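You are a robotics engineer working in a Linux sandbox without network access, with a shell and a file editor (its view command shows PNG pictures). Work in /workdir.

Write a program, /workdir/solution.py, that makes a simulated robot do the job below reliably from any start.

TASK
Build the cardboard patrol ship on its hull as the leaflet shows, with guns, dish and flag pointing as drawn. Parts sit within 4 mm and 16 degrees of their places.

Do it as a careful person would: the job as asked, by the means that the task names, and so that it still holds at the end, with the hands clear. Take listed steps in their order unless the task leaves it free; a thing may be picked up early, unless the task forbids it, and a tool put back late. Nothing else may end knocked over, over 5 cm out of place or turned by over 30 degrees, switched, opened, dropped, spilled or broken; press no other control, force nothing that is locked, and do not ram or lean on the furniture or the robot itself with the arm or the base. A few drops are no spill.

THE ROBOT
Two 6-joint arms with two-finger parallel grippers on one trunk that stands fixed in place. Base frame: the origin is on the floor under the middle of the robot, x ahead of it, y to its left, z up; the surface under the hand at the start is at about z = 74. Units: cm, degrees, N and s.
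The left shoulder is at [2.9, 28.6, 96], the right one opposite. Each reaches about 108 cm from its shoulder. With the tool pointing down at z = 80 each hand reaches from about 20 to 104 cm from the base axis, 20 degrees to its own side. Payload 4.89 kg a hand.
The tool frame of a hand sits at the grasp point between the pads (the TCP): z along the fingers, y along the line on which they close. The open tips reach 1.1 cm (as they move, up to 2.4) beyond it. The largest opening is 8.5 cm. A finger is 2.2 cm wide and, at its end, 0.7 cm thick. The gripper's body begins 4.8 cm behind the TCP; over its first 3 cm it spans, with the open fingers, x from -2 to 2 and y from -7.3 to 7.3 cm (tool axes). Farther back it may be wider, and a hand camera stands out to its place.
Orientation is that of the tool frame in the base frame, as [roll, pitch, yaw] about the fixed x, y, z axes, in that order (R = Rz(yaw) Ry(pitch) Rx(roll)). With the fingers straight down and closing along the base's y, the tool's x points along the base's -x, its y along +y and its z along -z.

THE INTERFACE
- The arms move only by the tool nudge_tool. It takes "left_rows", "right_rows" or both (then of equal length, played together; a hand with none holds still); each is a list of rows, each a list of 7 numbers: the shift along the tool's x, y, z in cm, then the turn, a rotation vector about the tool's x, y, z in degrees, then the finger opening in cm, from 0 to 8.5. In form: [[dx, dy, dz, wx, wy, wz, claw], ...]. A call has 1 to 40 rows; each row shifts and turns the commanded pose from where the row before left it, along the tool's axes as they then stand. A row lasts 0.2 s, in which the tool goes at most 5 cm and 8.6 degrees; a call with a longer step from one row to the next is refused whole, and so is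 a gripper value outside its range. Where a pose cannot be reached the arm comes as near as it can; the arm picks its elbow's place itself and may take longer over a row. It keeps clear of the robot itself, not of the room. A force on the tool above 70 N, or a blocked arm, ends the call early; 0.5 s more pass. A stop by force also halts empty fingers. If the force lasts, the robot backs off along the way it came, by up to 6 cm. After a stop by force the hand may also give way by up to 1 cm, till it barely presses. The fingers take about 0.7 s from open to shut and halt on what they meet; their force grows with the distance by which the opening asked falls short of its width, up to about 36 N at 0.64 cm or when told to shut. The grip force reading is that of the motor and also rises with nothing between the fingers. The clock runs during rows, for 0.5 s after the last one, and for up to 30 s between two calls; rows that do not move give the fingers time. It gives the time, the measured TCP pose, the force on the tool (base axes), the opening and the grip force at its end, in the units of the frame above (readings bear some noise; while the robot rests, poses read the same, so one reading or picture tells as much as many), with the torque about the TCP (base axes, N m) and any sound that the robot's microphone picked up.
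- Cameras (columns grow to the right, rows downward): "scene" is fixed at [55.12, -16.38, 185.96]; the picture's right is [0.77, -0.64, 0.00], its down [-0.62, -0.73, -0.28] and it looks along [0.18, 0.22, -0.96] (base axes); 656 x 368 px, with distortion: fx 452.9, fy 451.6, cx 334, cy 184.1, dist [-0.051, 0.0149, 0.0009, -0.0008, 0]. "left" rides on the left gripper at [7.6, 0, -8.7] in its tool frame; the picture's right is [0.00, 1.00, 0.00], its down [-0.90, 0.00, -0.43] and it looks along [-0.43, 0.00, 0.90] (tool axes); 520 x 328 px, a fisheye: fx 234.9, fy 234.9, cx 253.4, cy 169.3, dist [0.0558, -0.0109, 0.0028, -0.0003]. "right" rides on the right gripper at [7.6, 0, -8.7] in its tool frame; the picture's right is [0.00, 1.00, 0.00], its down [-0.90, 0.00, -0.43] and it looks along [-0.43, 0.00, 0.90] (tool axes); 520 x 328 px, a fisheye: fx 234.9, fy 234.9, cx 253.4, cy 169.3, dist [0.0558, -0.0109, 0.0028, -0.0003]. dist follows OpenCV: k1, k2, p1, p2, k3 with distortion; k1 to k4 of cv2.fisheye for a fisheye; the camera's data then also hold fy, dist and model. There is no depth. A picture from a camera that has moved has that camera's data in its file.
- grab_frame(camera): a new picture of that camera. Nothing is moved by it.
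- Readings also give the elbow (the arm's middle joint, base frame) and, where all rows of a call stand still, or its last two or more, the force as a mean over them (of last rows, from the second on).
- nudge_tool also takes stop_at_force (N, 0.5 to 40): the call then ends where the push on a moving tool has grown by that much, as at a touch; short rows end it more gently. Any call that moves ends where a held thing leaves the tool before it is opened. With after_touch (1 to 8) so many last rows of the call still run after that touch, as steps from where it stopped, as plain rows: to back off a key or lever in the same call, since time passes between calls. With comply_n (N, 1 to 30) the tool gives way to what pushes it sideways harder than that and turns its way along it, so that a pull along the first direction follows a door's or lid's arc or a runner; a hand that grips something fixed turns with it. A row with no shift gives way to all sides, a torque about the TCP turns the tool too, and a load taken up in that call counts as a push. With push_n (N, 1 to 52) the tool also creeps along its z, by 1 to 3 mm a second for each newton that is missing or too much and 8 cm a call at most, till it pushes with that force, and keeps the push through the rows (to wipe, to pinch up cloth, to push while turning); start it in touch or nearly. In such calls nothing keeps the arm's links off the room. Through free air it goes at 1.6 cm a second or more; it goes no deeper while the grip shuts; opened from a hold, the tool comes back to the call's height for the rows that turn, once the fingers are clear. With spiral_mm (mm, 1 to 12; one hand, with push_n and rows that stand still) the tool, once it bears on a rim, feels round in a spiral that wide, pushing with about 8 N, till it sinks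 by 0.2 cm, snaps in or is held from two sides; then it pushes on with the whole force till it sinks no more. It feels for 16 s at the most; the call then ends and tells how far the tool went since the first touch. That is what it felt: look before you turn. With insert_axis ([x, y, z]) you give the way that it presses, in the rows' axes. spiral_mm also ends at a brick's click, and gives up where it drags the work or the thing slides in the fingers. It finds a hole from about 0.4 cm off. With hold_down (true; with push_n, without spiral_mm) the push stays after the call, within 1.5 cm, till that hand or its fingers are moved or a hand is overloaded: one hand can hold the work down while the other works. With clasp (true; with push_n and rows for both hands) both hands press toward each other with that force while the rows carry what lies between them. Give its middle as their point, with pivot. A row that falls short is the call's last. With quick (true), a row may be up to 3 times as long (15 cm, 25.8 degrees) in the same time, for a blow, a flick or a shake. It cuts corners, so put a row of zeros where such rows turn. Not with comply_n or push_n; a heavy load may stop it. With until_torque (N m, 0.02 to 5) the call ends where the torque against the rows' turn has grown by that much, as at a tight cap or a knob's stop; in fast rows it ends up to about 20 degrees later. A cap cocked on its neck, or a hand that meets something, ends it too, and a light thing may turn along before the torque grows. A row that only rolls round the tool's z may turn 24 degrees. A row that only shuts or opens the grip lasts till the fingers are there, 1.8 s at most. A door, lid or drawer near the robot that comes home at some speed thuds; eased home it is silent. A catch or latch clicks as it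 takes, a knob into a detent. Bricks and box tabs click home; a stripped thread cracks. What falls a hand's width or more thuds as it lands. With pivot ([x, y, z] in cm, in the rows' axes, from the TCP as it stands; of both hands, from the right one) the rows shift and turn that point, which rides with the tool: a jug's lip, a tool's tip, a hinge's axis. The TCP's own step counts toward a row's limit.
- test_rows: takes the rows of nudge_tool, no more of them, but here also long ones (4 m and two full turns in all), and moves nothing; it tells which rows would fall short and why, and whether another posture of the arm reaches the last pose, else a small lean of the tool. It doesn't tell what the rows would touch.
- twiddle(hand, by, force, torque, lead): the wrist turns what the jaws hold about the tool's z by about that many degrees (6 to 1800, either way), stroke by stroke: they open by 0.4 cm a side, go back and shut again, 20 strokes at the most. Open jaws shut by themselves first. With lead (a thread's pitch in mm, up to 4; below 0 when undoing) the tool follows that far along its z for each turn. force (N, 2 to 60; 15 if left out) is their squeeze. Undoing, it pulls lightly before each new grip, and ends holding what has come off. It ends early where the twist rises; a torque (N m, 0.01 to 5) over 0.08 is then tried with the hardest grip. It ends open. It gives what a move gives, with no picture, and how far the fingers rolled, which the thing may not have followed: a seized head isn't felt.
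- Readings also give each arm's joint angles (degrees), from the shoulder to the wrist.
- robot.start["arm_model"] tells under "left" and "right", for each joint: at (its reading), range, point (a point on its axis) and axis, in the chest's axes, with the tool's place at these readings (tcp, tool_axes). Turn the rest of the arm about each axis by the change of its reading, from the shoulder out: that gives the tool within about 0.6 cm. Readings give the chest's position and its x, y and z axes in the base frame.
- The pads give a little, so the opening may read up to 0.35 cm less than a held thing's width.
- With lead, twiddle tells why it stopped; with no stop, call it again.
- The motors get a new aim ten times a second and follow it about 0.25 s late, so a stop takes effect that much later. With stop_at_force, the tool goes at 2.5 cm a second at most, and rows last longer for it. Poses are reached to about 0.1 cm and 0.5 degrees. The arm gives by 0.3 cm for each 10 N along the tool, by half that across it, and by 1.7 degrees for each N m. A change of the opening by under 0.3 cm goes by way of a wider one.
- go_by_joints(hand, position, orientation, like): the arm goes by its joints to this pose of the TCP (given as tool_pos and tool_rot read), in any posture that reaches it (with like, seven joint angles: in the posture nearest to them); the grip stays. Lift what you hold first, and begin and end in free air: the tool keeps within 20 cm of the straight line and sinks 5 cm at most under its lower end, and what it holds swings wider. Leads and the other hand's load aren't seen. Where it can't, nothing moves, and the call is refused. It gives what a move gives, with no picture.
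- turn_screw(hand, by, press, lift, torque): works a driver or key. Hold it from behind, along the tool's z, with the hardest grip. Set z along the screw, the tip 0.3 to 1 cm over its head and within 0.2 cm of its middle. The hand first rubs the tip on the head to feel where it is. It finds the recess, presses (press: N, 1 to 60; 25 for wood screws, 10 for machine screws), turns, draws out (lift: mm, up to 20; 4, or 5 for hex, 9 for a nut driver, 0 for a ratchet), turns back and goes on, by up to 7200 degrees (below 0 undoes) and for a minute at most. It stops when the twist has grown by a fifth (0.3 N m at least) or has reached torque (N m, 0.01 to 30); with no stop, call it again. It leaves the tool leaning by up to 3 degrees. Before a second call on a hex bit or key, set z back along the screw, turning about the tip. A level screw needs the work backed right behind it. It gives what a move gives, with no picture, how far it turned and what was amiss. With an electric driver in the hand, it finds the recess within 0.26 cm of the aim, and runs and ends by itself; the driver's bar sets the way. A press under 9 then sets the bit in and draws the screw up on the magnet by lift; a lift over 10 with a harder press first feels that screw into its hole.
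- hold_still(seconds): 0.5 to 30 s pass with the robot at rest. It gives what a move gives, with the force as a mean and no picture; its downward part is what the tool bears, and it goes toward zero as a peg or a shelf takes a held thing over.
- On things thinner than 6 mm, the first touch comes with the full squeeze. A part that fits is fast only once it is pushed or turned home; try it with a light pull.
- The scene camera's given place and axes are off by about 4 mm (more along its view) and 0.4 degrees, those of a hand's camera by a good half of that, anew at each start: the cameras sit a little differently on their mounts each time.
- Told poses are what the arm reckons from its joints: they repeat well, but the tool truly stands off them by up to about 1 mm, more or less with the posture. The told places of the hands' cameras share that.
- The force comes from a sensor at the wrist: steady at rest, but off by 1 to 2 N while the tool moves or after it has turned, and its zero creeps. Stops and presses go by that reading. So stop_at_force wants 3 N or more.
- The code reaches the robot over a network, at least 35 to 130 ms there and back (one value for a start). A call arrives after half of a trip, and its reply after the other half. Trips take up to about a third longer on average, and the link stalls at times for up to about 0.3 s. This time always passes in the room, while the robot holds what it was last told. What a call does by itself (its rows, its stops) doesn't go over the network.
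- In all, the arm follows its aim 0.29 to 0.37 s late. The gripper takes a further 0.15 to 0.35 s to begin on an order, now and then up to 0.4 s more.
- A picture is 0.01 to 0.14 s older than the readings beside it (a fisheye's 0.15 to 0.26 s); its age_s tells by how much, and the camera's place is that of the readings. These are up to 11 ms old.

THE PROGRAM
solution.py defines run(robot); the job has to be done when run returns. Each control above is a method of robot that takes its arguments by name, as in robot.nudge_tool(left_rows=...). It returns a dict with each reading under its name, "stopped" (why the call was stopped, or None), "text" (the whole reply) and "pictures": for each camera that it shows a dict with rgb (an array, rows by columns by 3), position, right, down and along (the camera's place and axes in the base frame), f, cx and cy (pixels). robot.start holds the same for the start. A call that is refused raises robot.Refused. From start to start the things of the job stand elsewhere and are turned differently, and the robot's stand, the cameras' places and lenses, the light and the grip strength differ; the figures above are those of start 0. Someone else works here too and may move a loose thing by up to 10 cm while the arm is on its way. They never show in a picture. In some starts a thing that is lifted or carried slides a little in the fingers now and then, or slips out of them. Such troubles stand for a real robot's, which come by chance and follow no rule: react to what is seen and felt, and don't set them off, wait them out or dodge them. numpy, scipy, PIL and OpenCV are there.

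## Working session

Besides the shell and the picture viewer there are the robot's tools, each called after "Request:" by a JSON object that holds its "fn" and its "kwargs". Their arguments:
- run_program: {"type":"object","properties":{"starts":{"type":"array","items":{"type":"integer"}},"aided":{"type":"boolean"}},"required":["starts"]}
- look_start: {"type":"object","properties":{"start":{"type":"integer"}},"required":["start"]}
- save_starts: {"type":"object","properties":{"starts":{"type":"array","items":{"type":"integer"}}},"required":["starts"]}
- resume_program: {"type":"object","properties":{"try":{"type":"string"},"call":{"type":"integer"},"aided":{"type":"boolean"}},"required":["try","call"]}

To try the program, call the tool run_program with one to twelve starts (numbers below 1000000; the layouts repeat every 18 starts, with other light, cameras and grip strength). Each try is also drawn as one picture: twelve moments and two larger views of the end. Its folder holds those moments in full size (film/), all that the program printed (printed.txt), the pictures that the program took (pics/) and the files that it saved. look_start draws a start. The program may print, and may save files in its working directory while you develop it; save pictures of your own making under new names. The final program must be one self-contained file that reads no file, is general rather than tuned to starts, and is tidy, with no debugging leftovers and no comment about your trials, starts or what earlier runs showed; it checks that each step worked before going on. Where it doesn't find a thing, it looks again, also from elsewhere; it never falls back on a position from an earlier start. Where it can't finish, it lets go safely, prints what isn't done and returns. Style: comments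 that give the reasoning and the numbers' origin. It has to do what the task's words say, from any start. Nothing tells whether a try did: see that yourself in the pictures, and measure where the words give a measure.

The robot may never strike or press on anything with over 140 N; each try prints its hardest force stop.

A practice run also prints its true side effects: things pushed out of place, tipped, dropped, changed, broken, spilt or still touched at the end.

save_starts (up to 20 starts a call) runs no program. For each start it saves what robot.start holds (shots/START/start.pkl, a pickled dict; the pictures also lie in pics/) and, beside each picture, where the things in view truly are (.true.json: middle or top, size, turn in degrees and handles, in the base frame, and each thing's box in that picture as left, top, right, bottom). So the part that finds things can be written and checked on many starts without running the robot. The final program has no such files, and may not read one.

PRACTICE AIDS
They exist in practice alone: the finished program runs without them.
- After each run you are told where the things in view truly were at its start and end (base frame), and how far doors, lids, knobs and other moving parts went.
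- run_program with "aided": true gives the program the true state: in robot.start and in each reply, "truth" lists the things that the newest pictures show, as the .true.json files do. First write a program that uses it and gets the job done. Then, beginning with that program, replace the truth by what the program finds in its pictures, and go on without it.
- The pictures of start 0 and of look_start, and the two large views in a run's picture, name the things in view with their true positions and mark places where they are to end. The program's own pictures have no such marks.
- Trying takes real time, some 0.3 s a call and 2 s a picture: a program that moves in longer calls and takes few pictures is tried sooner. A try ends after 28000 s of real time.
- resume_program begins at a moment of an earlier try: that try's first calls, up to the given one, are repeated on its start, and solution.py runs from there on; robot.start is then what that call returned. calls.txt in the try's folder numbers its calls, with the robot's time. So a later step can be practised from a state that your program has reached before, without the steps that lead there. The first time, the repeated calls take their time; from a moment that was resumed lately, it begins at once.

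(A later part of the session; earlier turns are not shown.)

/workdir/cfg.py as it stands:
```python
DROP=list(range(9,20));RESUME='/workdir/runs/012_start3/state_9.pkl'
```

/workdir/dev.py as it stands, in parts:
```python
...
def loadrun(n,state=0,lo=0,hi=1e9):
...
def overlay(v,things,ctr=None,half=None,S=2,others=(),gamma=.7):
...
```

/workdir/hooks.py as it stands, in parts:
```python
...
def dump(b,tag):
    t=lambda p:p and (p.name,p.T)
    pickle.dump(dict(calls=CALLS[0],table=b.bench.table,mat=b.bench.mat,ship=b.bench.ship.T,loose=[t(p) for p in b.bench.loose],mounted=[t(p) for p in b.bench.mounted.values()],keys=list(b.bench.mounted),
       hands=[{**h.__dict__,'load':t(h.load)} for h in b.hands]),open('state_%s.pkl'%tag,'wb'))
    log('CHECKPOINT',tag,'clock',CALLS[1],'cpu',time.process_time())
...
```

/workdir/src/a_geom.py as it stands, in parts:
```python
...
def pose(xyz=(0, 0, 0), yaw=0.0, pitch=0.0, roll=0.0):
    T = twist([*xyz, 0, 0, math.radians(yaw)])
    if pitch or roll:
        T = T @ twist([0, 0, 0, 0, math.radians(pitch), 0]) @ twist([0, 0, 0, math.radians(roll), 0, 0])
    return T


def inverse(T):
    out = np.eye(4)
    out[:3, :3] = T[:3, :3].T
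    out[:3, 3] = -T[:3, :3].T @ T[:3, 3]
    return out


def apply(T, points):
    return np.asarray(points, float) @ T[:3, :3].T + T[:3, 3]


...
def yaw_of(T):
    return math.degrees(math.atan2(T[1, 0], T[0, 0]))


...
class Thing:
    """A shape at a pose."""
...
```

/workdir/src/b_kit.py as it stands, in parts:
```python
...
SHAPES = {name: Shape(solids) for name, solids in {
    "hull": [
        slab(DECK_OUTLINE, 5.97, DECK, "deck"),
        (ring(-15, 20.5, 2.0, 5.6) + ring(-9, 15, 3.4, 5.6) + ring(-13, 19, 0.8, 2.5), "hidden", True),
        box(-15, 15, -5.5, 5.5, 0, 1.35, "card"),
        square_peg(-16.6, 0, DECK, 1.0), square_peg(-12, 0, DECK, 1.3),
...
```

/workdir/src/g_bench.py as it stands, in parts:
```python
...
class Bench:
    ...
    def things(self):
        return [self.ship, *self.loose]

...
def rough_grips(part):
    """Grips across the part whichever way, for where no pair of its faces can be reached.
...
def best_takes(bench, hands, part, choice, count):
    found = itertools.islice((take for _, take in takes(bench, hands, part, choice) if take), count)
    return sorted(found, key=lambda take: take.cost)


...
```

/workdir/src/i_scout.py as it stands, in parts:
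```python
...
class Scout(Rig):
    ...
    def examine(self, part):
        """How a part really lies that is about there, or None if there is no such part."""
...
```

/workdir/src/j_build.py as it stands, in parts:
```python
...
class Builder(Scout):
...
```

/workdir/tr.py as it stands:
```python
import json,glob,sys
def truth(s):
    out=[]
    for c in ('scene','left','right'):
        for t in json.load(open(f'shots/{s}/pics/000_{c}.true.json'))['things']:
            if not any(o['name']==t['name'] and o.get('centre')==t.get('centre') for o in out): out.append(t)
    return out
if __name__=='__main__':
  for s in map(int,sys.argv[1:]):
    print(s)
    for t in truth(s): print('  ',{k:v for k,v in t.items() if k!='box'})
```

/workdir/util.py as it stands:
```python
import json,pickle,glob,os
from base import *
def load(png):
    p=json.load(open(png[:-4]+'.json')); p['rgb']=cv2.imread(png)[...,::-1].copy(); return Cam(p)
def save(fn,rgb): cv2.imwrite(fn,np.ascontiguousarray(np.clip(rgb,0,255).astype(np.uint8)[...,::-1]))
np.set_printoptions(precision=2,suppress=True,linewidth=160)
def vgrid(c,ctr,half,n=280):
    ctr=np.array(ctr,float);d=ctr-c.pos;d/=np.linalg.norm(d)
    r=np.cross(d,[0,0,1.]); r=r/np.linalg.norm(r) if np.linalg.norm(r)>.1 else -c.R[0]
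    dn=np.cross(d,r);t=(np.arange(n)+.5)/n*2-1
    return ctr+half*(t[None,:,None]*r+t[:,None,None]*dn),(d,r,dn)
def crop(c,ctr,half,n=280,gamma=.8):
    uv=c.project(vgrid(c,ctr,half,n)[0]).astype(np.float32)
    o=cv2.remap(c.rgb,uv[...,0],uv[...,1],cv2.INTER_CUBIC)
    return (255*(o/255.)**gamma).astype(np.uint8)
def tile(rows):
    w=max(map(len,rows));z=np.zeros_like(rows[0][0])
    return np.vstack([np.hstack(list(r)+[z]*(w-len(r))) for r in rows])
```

```bash
cd /workdir && cat >> dev.py <<'E'
def offline(n,state,lo,hi):
    H,B,V=loadrun(n,state,lo,hi);b=Builder.__new__(Builder);b.bench=B;b.hands=[H['left'],H['right']];b.last_seen={};b.refuted=[];b.unfound=Counter()
    for h in b.hands:h.load=None
    V=list(V.values());b.look_round=lambda *a,**k:V
    return b,B,V
E
cat > t1.py <<'E'
from dev import *
b,B,V=offline('14_3',12,474,485)
B.loose=[p for p in B.loose if p.name not in('small gun',)]
p=b.examine(Thing('small gun',SHAPES['small gun'],pose([66.8,-17.2,74])));B.loose.append(p)
print(apply(inverse(B.ship.T),p.T[:3,3]),yaw_of(inverse(B.ship.T)@p.T))
save('tmp/a.png',tile([[overlay(v,[p,B.ship],p.middle,70,2,B.things()) for v in V[k:k+3]] for k in(0,3)]))
G=rough_grips(p);print(len(G));T=best_takes(B,b.hands,p,G,12);print(len(T))
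pickle.dump(p.T,open('tmp/p.pkl','wb'))
E
python t1.py
```

```text
  ship [0.01 -0.02 0.01|-0.0 -0.0 0.1] [61.88  0.82 74.  ] 0.69
EXAM small gun [ 66.78 -17.2   74.75] [-0.01 -0.    1.  ] like 0.67 flat 0.67 odd 0.00 ev 170.62 (np.float64(118.0), array([ 0.,  0., -1.]))
[16.77  5.14  0.  ] -173.64380388775484
520
0
```

View /workdir/tmp/a.png

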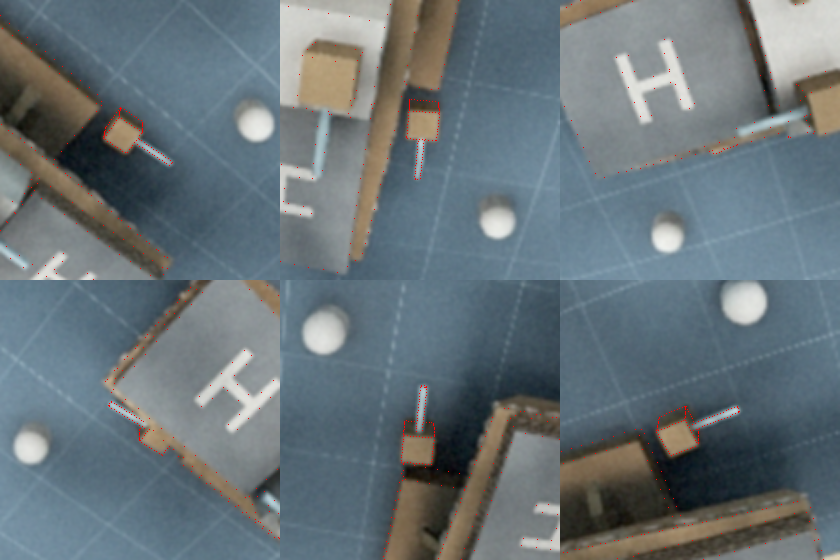

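```bash
cd /workdir && ls && wc -l src/* && cat mk.sh rs.sh hooks.py ed.py
```

```text
__pycache__
base.py
cfg.py
dev.py
dims.py
ed.py
exp1.py
exp2.py
exp3.py
fitdims.py
geom0.py
hooks.py
leaf.py
lg.py
mk.sh
ph.py
pics
plan_photo.py
rs.sh
runs
shots
solution.py
src
src_v1
start0
t1.py
t2.py
tdet.py
tdet2.py
tmp
tplan.py
tr.py
util.py
   228 src/a_geom.py
   252 src/b_kit.py
    68 src/c_view.py
   168 src/d_fit.py
    38 src/e0_mat.py
   102 src/e1_find.py
   101 src/e2_cloud.py
   109 src/f_arm.py
   326 src/g_bench.py
    86 src/h_rig.py
   223 src/i_scout.py
   310 src/j_build.py
  2011 total
#!/bin/bash
# usage: mk.sh [extra files]  -> solution.py with DEV lines kept
cat src/*.py "$@" > solution.py; python -m py_compile solution.py
#!/bin/bash
# usage: rs.sh RUNDIR STATE 'cfg'  -> solution.py that resumes there
echo "$3;RESUME='/workdir/runs/$1/state_$2.pkl'" > cfg.py; ./mk.sh hooks.py cfg.py; grep "CHECKPOINT $2 " runs/$1/printed.txt


# ---- development hooks ----
import pickle,time,sys
np.set_printoptions(precision=2,suppress=True,linewidth=200)
CALLS=[0,0.0]
def log(*a): print('%4d'%CALLS[0],*[('%.2f'%x if isinstance(x,(float,np.floating)) else x) for x in a],flush=True)
def diff(A,B):
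    d=untwist(inverse(A)@B);return '[%.2f %.2f %.2f|%.1f %.1f %.1f]'%(*d[:3],*np.degrees(d[3:]))
class Counting:
    def __init__(s,r): s.r=r;s.start=r.start;s.Refused=r.Refused
    def __getattr__(s,n):
        def f(**k):
            CALLS[0]+=1;rep=getattr(s.r,n)(**k);CALLS[1]=rep.get('clock',CALLS[1])
            extra={a:b for a,b in rep.items() if not a.startswith(('left_','right_','chest','left j','right j')) and not a.startswith('stopped in') and a not in('text','pictures','stopped','clock','taken','truth')}
            if extra: log('   extra',extra)
            if n=='grab_frame': s.pic=rep['pictures'][k['camera']]
            return rep
        return f
def dump(b,tag):
    t=lambda p:p and (p.name,p.T)
    pickle.dump(dict(calls=CALLS[0],table=b.bench.table,mat=b.bench.mat,ship=b.bench.ship.T,loose=[t(p) for p in b.bench.loose],mounted=[t(p) for p in b.bench.mounted.values()],keys=list(b.bench.mounted),
       hands=[{**h.__dict__,'load':t(h.load)} for h in b.hands]),open('state_%s.pkl'%tag,'wb'))
    log('CHECKPOINT',tag,'clock',CALLS[1],'cpu',time.process_time())
def restore(robot,fn):
    d=pickle.load(open(fn,'rb'));b=Builder.__new__(Builder);b.robot=robot;B=b.bench=Bench();t=lambda p:p and Thing(p[0],SHAPES[p[0]],p[1])
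    CALLS[0]=d['calls'];B.table=d['table'];B.mat=d['mat'];B.ship=t(('hull',d['ship']));B.loose=[t(p) for p in d['loose']];B.mounted=dict(zip(d.get('keys',range(20)),map(t,d['mounted'])));B.rebuild_ship()
    b.hands=[];b.last_seen={};b.refuted=[];b.unfound=Counter()
    for h in d['hands']:
        H=Hand.__new__(Hand);H.__dict__.update(h);H.load=t(H.load);b.hands.append(H)
    return b
_look=Rig.look
def look(s,hand):
    v=_look(s,hand)
    with open('views.pkl','ab') as f: pickle.dump(dict(call=CALLS[0],hand=hand.name,pic={**s.robot.pic,'rgb':cv2.imencode('.png',s.robot.pic['rgb'])[1]},tools={h.name:(h.tool,h.opening,h.load and (h.load.name,h.load.T)) for h in s.hands}),f)
    return v
Rig.look=look
_mount=Builder.mount
def mount(s,n):
    if n>=UNTIL or LEAFLET[n].parent not in ['hull']+[p.name for p in s.bench.mounted.values()]: return
    dump(s,n)
    try:_mount(s,n)
    except Trouble as e: log('FAILED',e)
DROP=[];UNTIL=20;RNG=np.random.default_rng();OVER=0.5
_insert=Builder.insert
def insert(s,step,plan):
    # practice drop of my own: open the fingers somewhere on the way
    k=[i for i,x in enumerate(LEAFLET) if x is step][0]
    if k in DROP:
        DROP.remove(k);h=plan.take.hand;T=plan.goal@inverse(h.load.T);over=RNG.random()<OVER
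        d=apply(pose(yaw=yaw_of(s.bench.ship.T)),[RNG.uniform(-6,6),RNG.uniform(-4.5,4.5) if over else RNG.choice([-1,1])*RNG.uniform(5,12),RNG.uniform(2,6) if over else 6])
        T=s.bench.raised(h,h.drawn_in(shifted(T,d)@pose(pitch=RNG.normal()*8,roll=RNG.normal()*5)),[h.opening+1],1.5);s.travel(h,T);a=h.asked;ld=h.load;h.load=None
        log('PRACTICEDROP',apply(inverse(s.bench.ship.T),T[:3,3]));s.fingers(h,a+1.6);h.load=ld;s.fingers(h,a)
    _insert(s,step,plan)
Builder.insert=insert
Builder.mount=mount
_run=run
RESUME=None
def run(robot):
    global Builder
    robot=Counting(robot)
    if RESUME:
        b=restore(robot,RESUME);b.survey=lambda:None;Builder=lambda r:b
    try: _run(robot)
    except Exception:
        import traceback;traceback.print_exc(file=sys.stdout)
    print('\n'*3000)
def sub(f,a,b,c=1):
    f=f if '.' in f else __import__('glob').glob('/workdir/src/%s_*.py'%f)[0]
    s=open(f).read();assert a in s,(f,a);open(f,'w').write(s.replace(a,b,c))
def between(f,a,b,new):
    f=f if '.' in f else __import__('glob').glob('/workdir/src/%s_*.py'%f)[0]
    s=open(f).read();i=s.index(a);j=s.index(b,i) if b else len(s);open(f,'w').write(s[:i]+new+s[j:])
```

```bash
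cd /workdir && cat src/a_geom.py src/b_kit.py
```

```text
import functools
import itertools
import math
from collections import Counter, namedtuple

import cv2
import numpy as np
from scipy.spatial import ConvexHull
from scipy.spatial.transform import Rotation

# ---------------------------------------------------------------------------
# Poses: 4x4 matrices; lengths in cm, angles in degrees
# ---------------------------------------------------------------------------


def pose(xyz=(0, 0, 0), yaw=0.0, pitch=0.0, roll=0.0):
    T = twist([*xyz, 0, 0, math.radians(yaw)])
    if pitch or roll:
        T = T @ twist([0, 0, 0, 0, math.radians(pitch), 0]) @ twist([0, 0, 0, math.radians(roll), 0, 0])
    return T


def inverse(T):
    out = np.eye(4)
    out[:3, :3] = T[:3, :3].T
    out[:3, 3] = -T[:3, :3].T @ T[:3, 3]
    return out


def apply(T, points):
    return np.asarray(points, float) @ T[:3, :3].T + T[:3, 3]


def shifted(T, by):
    out = T.copy()
    out[:3, 3] += by
    return out


def twist(v):
    """The pose for a shift (cm) and a rotation vector (radians)."""
    T = np.eye(4)
    T[:3, :3] = cv2.Rodrigues(np.array(v[3:], float))[0]
    T[:3, 3] = v[:3]
    return T


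def untwist(T):
    return np.r_[T[:3, 3], Rotation.from_matrix(T[:3, :3]).as_rotvec()]


def apart(A, B):
    """The distance (cm) and the angle (degrees) between two poses."""
    step = untwist(inverse(A) @ B)
    return np.linalg.norm(step[:3]), math.degrees(np.linalg.norm(step[3:]))


def yaw_of(T):
    return math.degrees(math.atan2(T[1, 0], T[0, 0]))


def tilt_of(T):
    return math.degrees(math.acos(np.clip(T[2, 2], -1, 1)))


def wrap(angle, period=360.0):
    return (angle + period / 2) % period - period / 2


def unit(v):
    v = np.asarray(v, float)
    return v / (np.linalg.norm(v, axis=-1, keepdims=True) + 1e-12)


# ---------------------------------------------------------------------------
# Shapes: unions of convex solids
# ---------------------------------------------------------------------------


class Shape:
    """Convex solids, each given as (corner points, paint, is it rounded)."""

    def __init__(self, solids):
        self.solids = solids
        corners, planes, edges, first, paint = [], [], [], [], []
        for points, colour, rounded in solids:
            hull = ConvexHull(points)
            # The hull comes in triangles: those in one plane are one face.
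            same = np.abs(hull.equations[:, None] - hull.equations).max(2) < 1e-5
            leaders, face = np.unique(same.argmax(1), return_inverse=True)
            for a, neighbours in enumerate(hull.neighbors):
                for b in neighbours:
                    if face[a] < face[b]:
                        i, j = np.intersect1d(hull.simplices[a], hull.simplices[b])
                        bend = hull.equations[a, :3] @ hull.equations[b, :3]
                        crease = bend < (0.3 if rounded else 0.8)
                        edges.append([len(corners) + i, len(corners) + j,
                                      len(planes) + face[a], len(planes) + face[b], crease])
            first.append(len(planes))
            corners.extend(points)
            planes.extend(hull.equations[leaders])
            paint.extend([colour] * len(leaders))
        self.corners = np.array(corners, float)
        self.planes = np.array(planes)
        self.edges = np.array(edges, int)
        self.first = np.array(first)
        self.paint = np.array(paint)
        self.solid = np.searchsorted(self.first, np.arange(len(planes)), "right") - 1
        self.middle = (self.corners.min(0) + self.corners.max(0)) / 2
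        self.radius = np.linalg.norm(self.corners - self.middle, axis=1).max()

    def rim(self):
        """Points along all edges, closer together than a fingertip is thick."""
        spacing = max(0.4, self.radius / 50)
        return np.vstack([np.linspace(a, b, int(np.linalg.norm(a - b) / spacing) + 2)
                          for a, b in self.corners[self.edges[:, :2]]])

    def cast(self, eye, rays):
        """Distance along each unit ray to the shape (inf: a miss), and the face hit."""
        dist, face = np.full(len(rays), np.inf), np.full(len(rays), -1)
        to = self.middle - eye
        near = np.flatnonzero(to @ to - (rays @ to) ** 2 < self.radius ** 2)
        if len(near):
            slope = (rays[near] @ self.planes[:, :3].T).astype(np.float32) + 1e-12
            t = -(self.planes[:, :3] @ eye + self.planes[:, 3]).astype(np.float32) / slope
            entry = np.where(slope < 0, t, -np.inf)
            t_in = np.maximum.reduceat(entry, self.first, axis=1)
            t_out = np.minimum.reduceat(np.where(slope > 0, t, np.inf), self.first, axis=1)
            t_in[(t_in >= t_out) | (t_in < 0)] = np.inf
            dist[near] = t_in.min(1)
            hit = np.where(self.solid == t_in.argmin(1)[:, None], entry, -np.inf).argmax(1)
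            face[near] = np.where(np.isfinite(dist[near]), hit, -1)
        return dist, face

    def distance(self, points):
        """A lower bound of each point's distance from the shape; negative inside."""
        side = points @ self.planes[:, :3].T + self.planes[:, 3]
        return np.maximum.reduceat(side, self.first, axis=1).min(1)

    def outline(self, eye, spacing):
        """Points on the edges that show from eye, and the edges' directions there."""
        front = self.planes[:, :3] @ eye + self.planes[:, 3] > 0
        a, b = front[self.edges[:, 2]], front[self.edges[:, 3]]
        edges = self.edges[(a != b) | (a & b & (self.edges[:, 4] > 0))]
        span = self.corners[edges[:, 1]] - self.corners[edges[:, 0]]
        length = np.linalg.norm(span, axis=1)
        ends = np.cumsum(length)
        run = np.arange(spacing / 2, ends[-1], spacing)
        which = np.searchsorted(ends, run)
        share = 1 - (ends[which] - run) / length[which]
        points = self.corners[edges[which, 0]] + share[:, None] * span[which]
        along = unit(span[which])
        # An edge shows if nothing lies before it and its two sides look different.
        depth = np.linalg.norm(points - eye, axis=1)
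        across = np.cross(along, (points - eye) / depth[:, None])
        aside = 0.012 * unit(across)
        dist, face = self.cast(eye, unit(np.vstack([points + aside, points - aside]) - eye))
        (d1, d2), (f1, f2) = np.minimum(dist, 1e4).reshape(2, -1), face.reshape(2, -1)
        alike = ((self.planes[f1, :3] * self.planes[f2, :3]).sum(1) > 0.9) & (
            self.paint[f1] == self.paint[f2]) & (np.abs(d1 - d2) < 0.3)
        keep = (np.abs(np.minimum(d1, d2) - depth) < 0.2) & ~alike
        keep &= self.distance(points) > -0.004
        keep &= np.linalg.norm(across, axis=1) > 0.25
        return points[keep], along[keep]


def ring(x0, x1, half, z, y=0.0):
    return [(x, y + s * half, z) for x in (x0, x1) for s in (-1, 1)]


def box(x0, x1, y0, y1, z0, z1, paint):
    return [(x, y, z) for x in (x0, x1) for y in (y0, y1) for z in (z0, z1)], paint, False


def circle(radius, z, sides, x=0.0, y=0.0):
    turn = (np.arange(sides) + 0.5) * 2 * np.pi / sides
    return [(x + radius * math.cos(a), y + radius * math.sin(a), z) for a in turn]


def rod(start, end, radius, paint, sides=10):
    """A cylinder whose axis lies in a plane of constant y."""
    axis = unit(np.subtract(end, start))
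    frame = np.array([np.cross([0, 1, 0], axis), [0, 1, 0], axis])
    rim = np.array(circle(radius, 0, sides)) @ frame
    return list(rim + start) + list(rim + end), paint, True


class Thing:
    """A shape at a pose."""

    def __init__(self, name, shape, T):
        self.name, self.shape, self.T = name, shape, T
        self.examined = False       # whether it has been seen closely from all sides

    @property
    def middle(self):
        return apply(self.T, self.shape.middle)

    def cast(self, eye, rays):
        return self.shape.cast(apply(inverse(self.T), eye), rays @ self.T[:3, :3])

    def distance(self, points):
        return self.shape.distance(apply(inverse(self.T), points))

    @property
    def corners(self):
        return apply(self.T, self.shape.corners)

    @property
    def height(self):
        return np.ptp(self.corners[:, 2])

    def at(self, T):
        return Thing(self.name, self.shape, T)

    def gap(self, others, enough):
        """The free distance to the nearest of others, told only up to enough."""
        if not others:
            return enough
        rough = self.distance([other.middle for other in others])
        for other, distance in zip(others, rough):
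            if distance - other.shape.radius < enough > 0:
                corners = other.distance(self.corners).min()
                # No edge of a part or of the hand is long enough to dip 6 cm under its ends.
                if corners < enough + 6:
                    enough = min(enough, corners, self.distance(apply(other.T, other.shape.rim)).min())
        return enough


# ---------------------------------------------------------------------------
# The kit. All sizes were measured in close pictures of the parts. Each part's
# origin lies in its underside; as mounted, x points aft and z up.
# ---------------------------------------------------------------------------

DECK = 6.0          # the deck's height over the table
DECK_OUTLINE = [(-21.5, 0.01), (-16, 2.4), (-9, 3.8), (15, 3.8), (21.5, 3.4)]


def square_peg(x, y, z, height):
    return (ring(x - 0.25, x + 0.25, 0.25, z, y)
            + ring(x - 0.25, x + 0.25, 0.25, z + height - 0.3, y)
            + ring(x - 0.08, x + 0.08, 0.08, z + height, y)), "peg", False


def round_peg(x, y, z, height):
    return (circle(0.255, z, 8, x, y) + circle(0.255, z + height - 0.3, 8, x, y)
            + circle(0.08, z + height, 8, x, y)), "peg", True


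def hole(x=0.0, y=0.0, depth=0.3):
    """A peg's hole, as a dark patch in the underside."""
    return box(x - 0.27, x + 0.27, y - 0.27, y + 0.27, -0.01, depth, "dark")


def slab(half_outline, z0, z1, paint):
    return [(x, s * y, z) for x, y in half_outline for s in (-1, 1) for z in (z0, z1)], paint, False


SHAPES = {name: Shape(solids) for name, solids in {
    "hull": [
        slab(DECK_OUTLINE, 5.97, DECK, "deck"),
        (ring(-15, 20.5, 2.0, 5.6) + ring(-9, 15, 3.4, 5.6) + ring(-13, 19, 0.8, 2.5), "hidden", True),
        box(-15, 15, -5.5, 5.5, 0, 1.35, "card"),
        square_peg(-16.6, 0, DECK, 1.0), square_peg(-12, 0, DECK, 1.3),
        round_peg(-7, 0, DECK, 1.3), round_peg(0.8, 0, DECK, 1.3), square_peg(6, 0, DECK, 1.0),
        round_peg(12, 1.6, DECK, 1.3), round_peg(12, -1.6, DECK, 1.3),
        round_peg(15.8, 0, DECK, 0.8), round_peg(19.8, 0, DECK, 0.8)],
    "anchor locker": [box(-0.9, 0.9, -0.9, 0.9, 0, 1.5, "grey"), hole()],
    "gun platform": [
        (ring(-1.9, 1.9, 1.5, 0) + ring(-1.5, 1.5, 1.3, 2.2), "white", False),
        square_peg(0, 0, 2.2, 1.0), hole()],
    "deckhouse": [
        (ring(-5.3, 5.3, 2.9, 0) + ring(-4.7, 5.3, 2.9, 2.4), "white", False),
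        round_peg(0.2, 0, 2.4, 1.3), round_peg(3.8, 0, 2.4, 1.3), hole(-3.9), hole(3.9),
        square_peg(-3.6, 1.7, 2.4, 1.0), square_peg(-3.6, -1.7, 2.4, 1.0),
        *[box(x - 0.4, x + 0.4, -2.91, 2.91, 1.1, 1.58, "dark")
          for x in -1.42 + 1.1 * np.arange(6)]],
    "tube cradle": [
        box(-2.7, 2.7, -2.9, 2.9, 0, 1.0, "grey"), box(-0.75, 0.75, -2.55, 2.55, 1.0, 1.5, "grey"),
        *[box(2.25 * s, 2.7 * s, -2.55, 2.55, 1.0, 1.5, "grey") for s in (-1, 1)],
        *[box(-2.7, 2.7, 2.55 * s, 2.9 * s, 1.0, 1.5, "grey") for s in (-1, 1)], hole()],
    "tube bundle": [
        ([(x + u, y, z + v) for u, v, _ in circle(0.35, 0, 12) for y in (-2.5, 2.5)
          for x in (-0.34, 0.34) for z in (0.34, 1.06)], "blue", True)],
    "helideck": [
        box(-3.5, 3.5, -2.9, 2.9, 0, 1.2, "grey"), box(-0.6, 0.6, -0.2, 0.2, 1.0, 1.21, "white"),
        *[box(0.6 * s, 1.0 * s, -1.3, 1.3, 1.0, 1.21, "white") for s in (-1, 1)], hole(-2), hole(2)],
    "hangar": [
        (ring(-2, 2, 2.9, 0) + ring(-1, 2, 2.9, 2.6), "white", False),
        square_peg(0.6, 1.7, 2.6, 1.0), square_peg(0.6, -1.7, 2.6, 1.0),
        box(1.8, 2.01, -1.1, 1.1, 0.35, 1.95, "dark"), hole(0, -1.6), hole(0, 1.6)],
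    "bridge": [
        slab([(-3.1, 1.15), (-2.2, 2.3), (3.1, 2.3)], 0, 2.6, "green"),
        round_peg(-1.5, 0, 2.6, 1.0), square_peg(1.7, 0, 2.6, 1.3), hole(-1.8), hole(1.8),
        *[box(x - 0.38, x + 0.38, -2.31, 2.31, 1.55, 2.17, "dark")
          for x in -1.65 + 1.065 * np.arange(5)]],
    "small gun": [
        box(-0.7, 0.7, -0.7, 0.7, 0, 1.5, "card"), rod((-0.6, 0, 1.02), (-3.0, 0, 1.12), 0.14, "blue"),
        hole()],
    "main gun": [
        (circle(1.35, 0, 8) + circle(1.35, 1.2, 8) + circle(0.7, 1.9, 8), "card", False),
        rod((-1, 0, 1.0), (-5.63, 0, 1.71), 0.2, "blue"), hole()],
    "radome": [
        (circle(0.9, 0, 16) + [p for a in (0, 0.35, 0.7, 1.05, 1.35)
                               for p in circle(0.9 * math.cos(a), 1.2 + math.sin(a), 16)],
         "white", True), hole()],
    "mast tower": [
        (ring(-1.2, 1.2, 1.2, 0) + ring(-0.9, 0.9, 0.9, 4.0), "green", False),
        square_peg(0, 0, 4.0, 2.2), hole()],
    "mast platform": [
        box(-2.5, 2.5, -1.5, 1.5, 0, 1.0, "green"), square_peg(-1.5, 0, 1.0, 1.0), hole(0.9, 0, 1.01)],
    "radar dish": [
        box(-0.65, 0.65, -0.7, 0.7, 0, 2.6, "grey"),
        rod((-0.83, 0, 1.9), (-0.64, 0, 1.9), 1.31, "white", 20), hole()],
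    "mast": [box(-0.7, 0.7, -0.7, 0.7, 0, 3.2, "yellow"), square_peg(0, 0, 3.2, 1.0), hole()],
    "red flag": [
        box(-0.65, 0.65, -0.65, 0.65, 0, 1.5, "white"), rod((0, 0, 1.5), (0, 0, 4.38), 0.09, "peg", 8),
        box(0.08, 1.7, -0.03, 0.03, 3.1, 4.3, "red"), hole()],
}.items()}

# The turn about its upright after which a part is the same again.
PERIOD = dict.fromkeys(SHAPES, 360) | {
    "anchor locker": 90, "mast tower": 90, "mast": 90, "radome": 90,
    "gun platform": 180, "tube cradle": 180, "tube bundle": 180, "helideck": 180}

# The leaflet's steps 2 to 12, in their order: the part, what it goes on, where in the
# frame of that, and how deep its peg or slot is. Only the hangar's guns point aft.
Step = namedtuple("Step", "name parent seat depth")
LEAFLET = [
    Step("anchor locker", "hull", pose([-16.6, 0, DECK]), 1.0),
    Step("gun platform", "hull", pose([-12, 0, DECK]), 1.3),
    Step("deckhouse", "hull", pose([-3.1, 0, DECK]), 1.3),
    Step("tube cradle", "hull", pose([6, 0, DECK]), 1.0),
    Step("tube bundle", "tube cradle", pose([-1.5, 0, 1.0]), 0.5),
    Step("tube bundle", "tube cradle", pose([1.5, 0, 1.0]), 0.5),
    Step("helideck", "hull", pose([17.8, 0, DECK]), 0.8),
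    Step("hangar", "hull", pose([12, 0, DECK]), 1.3),
    Step("bridge", "deckhouse", pose([2, 0, 2.4]), 1.3),
    Step("small gun", "deckhouse", pose([-3.6, 1.7, 2.4]), 1.0),
    Step("small gun", "deckhouse", pose([-3.6, -1.7, 2.4]), 1.0),
    Step("small gun", "hangar", pose([0.6, 1.7, 2.6], 180), 1.0),
    Step("small gun", "hangar", pose([0.6, -1.7, 2.6], 180), 1.0),
    Step("radome", "bridge", pose([-1.5, 0, 2.6]), 1.0),
    Step("main gun", "gun platform", pose([0, 0, 2.2]), 1.0),
    Step("mast tower", "bridge", pose([1.7, 0, 2.6]), 1.3),
    Step("mast platform", "mast tower", pose([-0.9, 0, 4.0]), 2.2),
    Step("radar dish", "mast platform", pose([-1.5, 0, 1.0]), 1.0),
    Step("mast", "mast platform", pose([0.9, 0, 1.0]), 1.2),
    Step("red flag", "mast", pose([0, 0, 3.2]), 1.0),
]

# Pairs of faces that the pads can pinch: the line of closing, the width, and points
# 0.2 cm apart that cover the faces, laid in the plane midway between them.
Pinch = namedtuple("Pinch", "axis width face")


def pinches(x0, x1, half, z0, z1, axes, turns=(0,)):
    low, high = np.array([x0, -half, z0]), np.array([x1, half, z1])
    found = []
    for k, turn in itertools.product(map("xyz".index, axes), turns):
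        ticks = [np.linspace(a + 0.1, b - 0.1, round((b - a) / 0.2)) for a, b in zip(low, high)]
        ticks[k] = [(low[k] + high[k]) / 2]
        face = apply(pose(yaw=turn), list(itertools.product(*ticks)))
        found.append(Pinch(pose(yaw=turn)[:3, k], high[k] - low[k], face))
    return found


PINCHES = {
    "anchor locker": pinches(-0.9, 0.9, 0.9, 0, 1.5, "xyz"),
    "gun platform": (pinches(-1.7, 1.7, 1.47, 0, 2.2, "yz")
                     + pinches(-1.85, 1.85, 0.6, 0, 1.0, "x")),
    "deckhouse": pinches(-4.9, 5.3, 2.9, 0, 2.4, "yz"),
    "tube cradle": pinches(-2.7, 2.7, 2.9, 0, 1.5, "xyz"),
    "tube bundle": pinches(-0.7, 0.7, 2.5, 0, 1.4, "xyz"),
    "helideck": pinches(-3.5, 3.5, 2.9, 0, 1.2, "xyz"),
    "hangar": pinches(-1.6, 2, 2.9, 0, 2.6, "y") + pinches(-1, 2, 2.9, 0, 2.6, "z"),
    "bridge": pinches(-2.2, 3.1, 2.3, 0, 2.6, "yz") + pinches(-3.1, 3.1, 1.15, 0, 2.6, "x"),
    "small gun": pinches(-0.7, 0.7, 0.7, 0, 1.5, "xyz"),
    "main gun": (pinches(-0.6, 0.6, 1.25, 0, 1.2, "y", (0, 45, -45))
                 + pinches(-0.6, 0.6, 0.6, 0, 1.9, "z")),
    "radome": pinches(-0.5, 0.5, 0.9, 0, 1.4, "y", np.arange(0, 180, 22.5)),
    "mast tower": pinches(-1.17, 1.17, 1.17, 0, 4.0, "xy"),
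    "mast platform": pinches(-2.5, 2.5, 1.5, 0, 1.0, "xyz"),
    "radar dish": (pinches(-0.65, 0.65, 0.7, 0, 2.6, "y") + pinches(-0.83, 0.65, 0.7, 0.6, 2.6, "x")
                   + pinches(-1.13, -0.33, 1.31, 1.5, 2.3, "y")),       # by the disc's rim
    "mast": pinches(-0.7, 0.7, 0.7, 0, 3.2, "xy"),
    "red flag": pinches(-0.65, 0.65, 0.65, 0, 1.5, "xy"),
}


@functools.cache
def centre_of(name):
    """A part's centre of mass."""
    corners = SHAPES[name].corners
    ticks = corners.min(0) + np.outer(np.arange(0.5, 24) / 24, np.ptp(corners, axis=0))
    points = np.array(list(itertools.product(*ticks.T)))
    return points[SHAPES[name].distance(points) < 0].mean(0)


def tipping(up):
    """The least turn that brings the given direction to the top."""
    return twist([0, 0, 0, *Rotation.align_vectors([0, 0, 1], up)[0].as_rotvec()])


@functools.cache
def rests(name, margin=0.0):
    """The poses in which a part can lie on the plane z = 0, the upright one first. It must
    not fall over when it is rocked by margin degrees."""
    planes = ConvexHull(SHAPES[name].corners).equations
    downs, heights = planes[:, :3], -planes @ np.r_[centre_of(name), 1]
    found = [np.eye(4)]
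    # Rolled over, a bundle is the same again: it can only differ by standing on end.
    for k in np.flatnonzero((np.abs(downs[:, 1]) > 0.9) | (name != "tube bundle")):
        T = tipping(-downs[k])
        plumb_lines = np.array(circle(math.radians(margin), -1, 12)) @ T[:3, :3]
        pierced = downs[(plumb_lines @ downs.T / heights).argmax(1)]
        if min(pierced @ downs[k]) > 0.998 and max(-R[2, :3] @ downs[k] for R in found) < 0.9:
            found.append(shifted(T, [0, 0, heights[k]] - apply(T, centre_of(name))))
    return found


def nearest_rest(part):
    return max(rests(part.name), key=lambda rest: rest[2, :3] @ part.T[2, :3])


def lookalikes(part):
    """The part turned about the middle of its body in the 24 ways that a die can be."""
    middle = pose(PINCHES[part.name][0].face.mean(0))
    return [part.at(part.T @ middle @ twist([0, 0, 0, *turn]) @ inverse(middle))
            for turn in Rotation.create_group("O").as_rotvec()]


def misplacement(part, seat):
    """How far the part is from its seat, in cm and degrees."""
    period = 5 if part.name == "radome" else PERIOD[part.name]
    return min((apart(part.T, seat @ pose(yaw=turn)) for turn in range(0, 360, period)),
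               key=lambda offset: offset[1])


# ---------------------------------------------------------------------------
# The hand, in its tool frame: the robot's description, and one hand seen by the other
# ---------------------------------------------------------------------------

PAD = 1.1           # half a finger's width


def tip_reach(opening):
    """How far the tips stand beyond the TCP: they swing on 5.75 cm links, from 1.1 to 2.4."""
    return math.sqrt(5.75 ** 2 - (opening / 2 - 0.57) ** 2) - 3.3


def finger_solids(opening):
    tip, solids = tip_reach(opening), []
    # Sections of a finger: half its width, then (outward from its pad, back from its tip).
    sections = [(PAD, [(0, 0), (0.75, 0), (1.35, 0.6), (1.35, 3.8), (0, 3.8)]),
                (1.4, [(0.3, 3.7), (1.4, 3.6), (3.1, 4.7), (3.1, 5.6), (0.3, 5.0)])]
    for side in (-1, 1):
        for half, section in sections:
            solids.append([(x, side * (opening / 2 + out), tip - back)
                           for out, back in section for x in (-half, half)])
        links = [(opening / 2 + 0.2, tip - 4.4), (opening / 2 + 3.1, tip - 5.0),
                 (6.6 + opening / 12, -6.8 - opening / 10), (0.7, -8.0), (3.5, -9.0)]
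        solids.append([(x, side * y, z) for y, z in links for x in (-2, 2)])
    solids.append(ring(-2, 2, 1.5, -4.8) + ring(-2, 2, 4.2, -8.5) + ring(-2, 2, 3.8, -10.5))
    return [np.array(solid) for solid in solids]


@functools.cache
def finger_cover(opening):
    """What the fingers hide in a picture, with 0.1 cm to spare for their blurred rims."""
    return Shape([(s + 0.1 * np.sign(s - s.mean(0)), "dark", False) for s in finger_solids(opening)])


@functools.cache
def hand_bulk(opening):
    """The fingers, the round body up to the wrist, the camera, and the plug across from it."""
    return Shape([*[(s, "dark", False) for s in finger_solids(opening)],
                  (circle(4.1, -10, 8) + circle(5.0, -29, 8), "dark", True),
                  box(3.5, 10.5, -2.8, 2.8, -13, -7.8, "dark"), box(-6, -3, -2.2, 2.2, -12.5, -8, "dark")])
```

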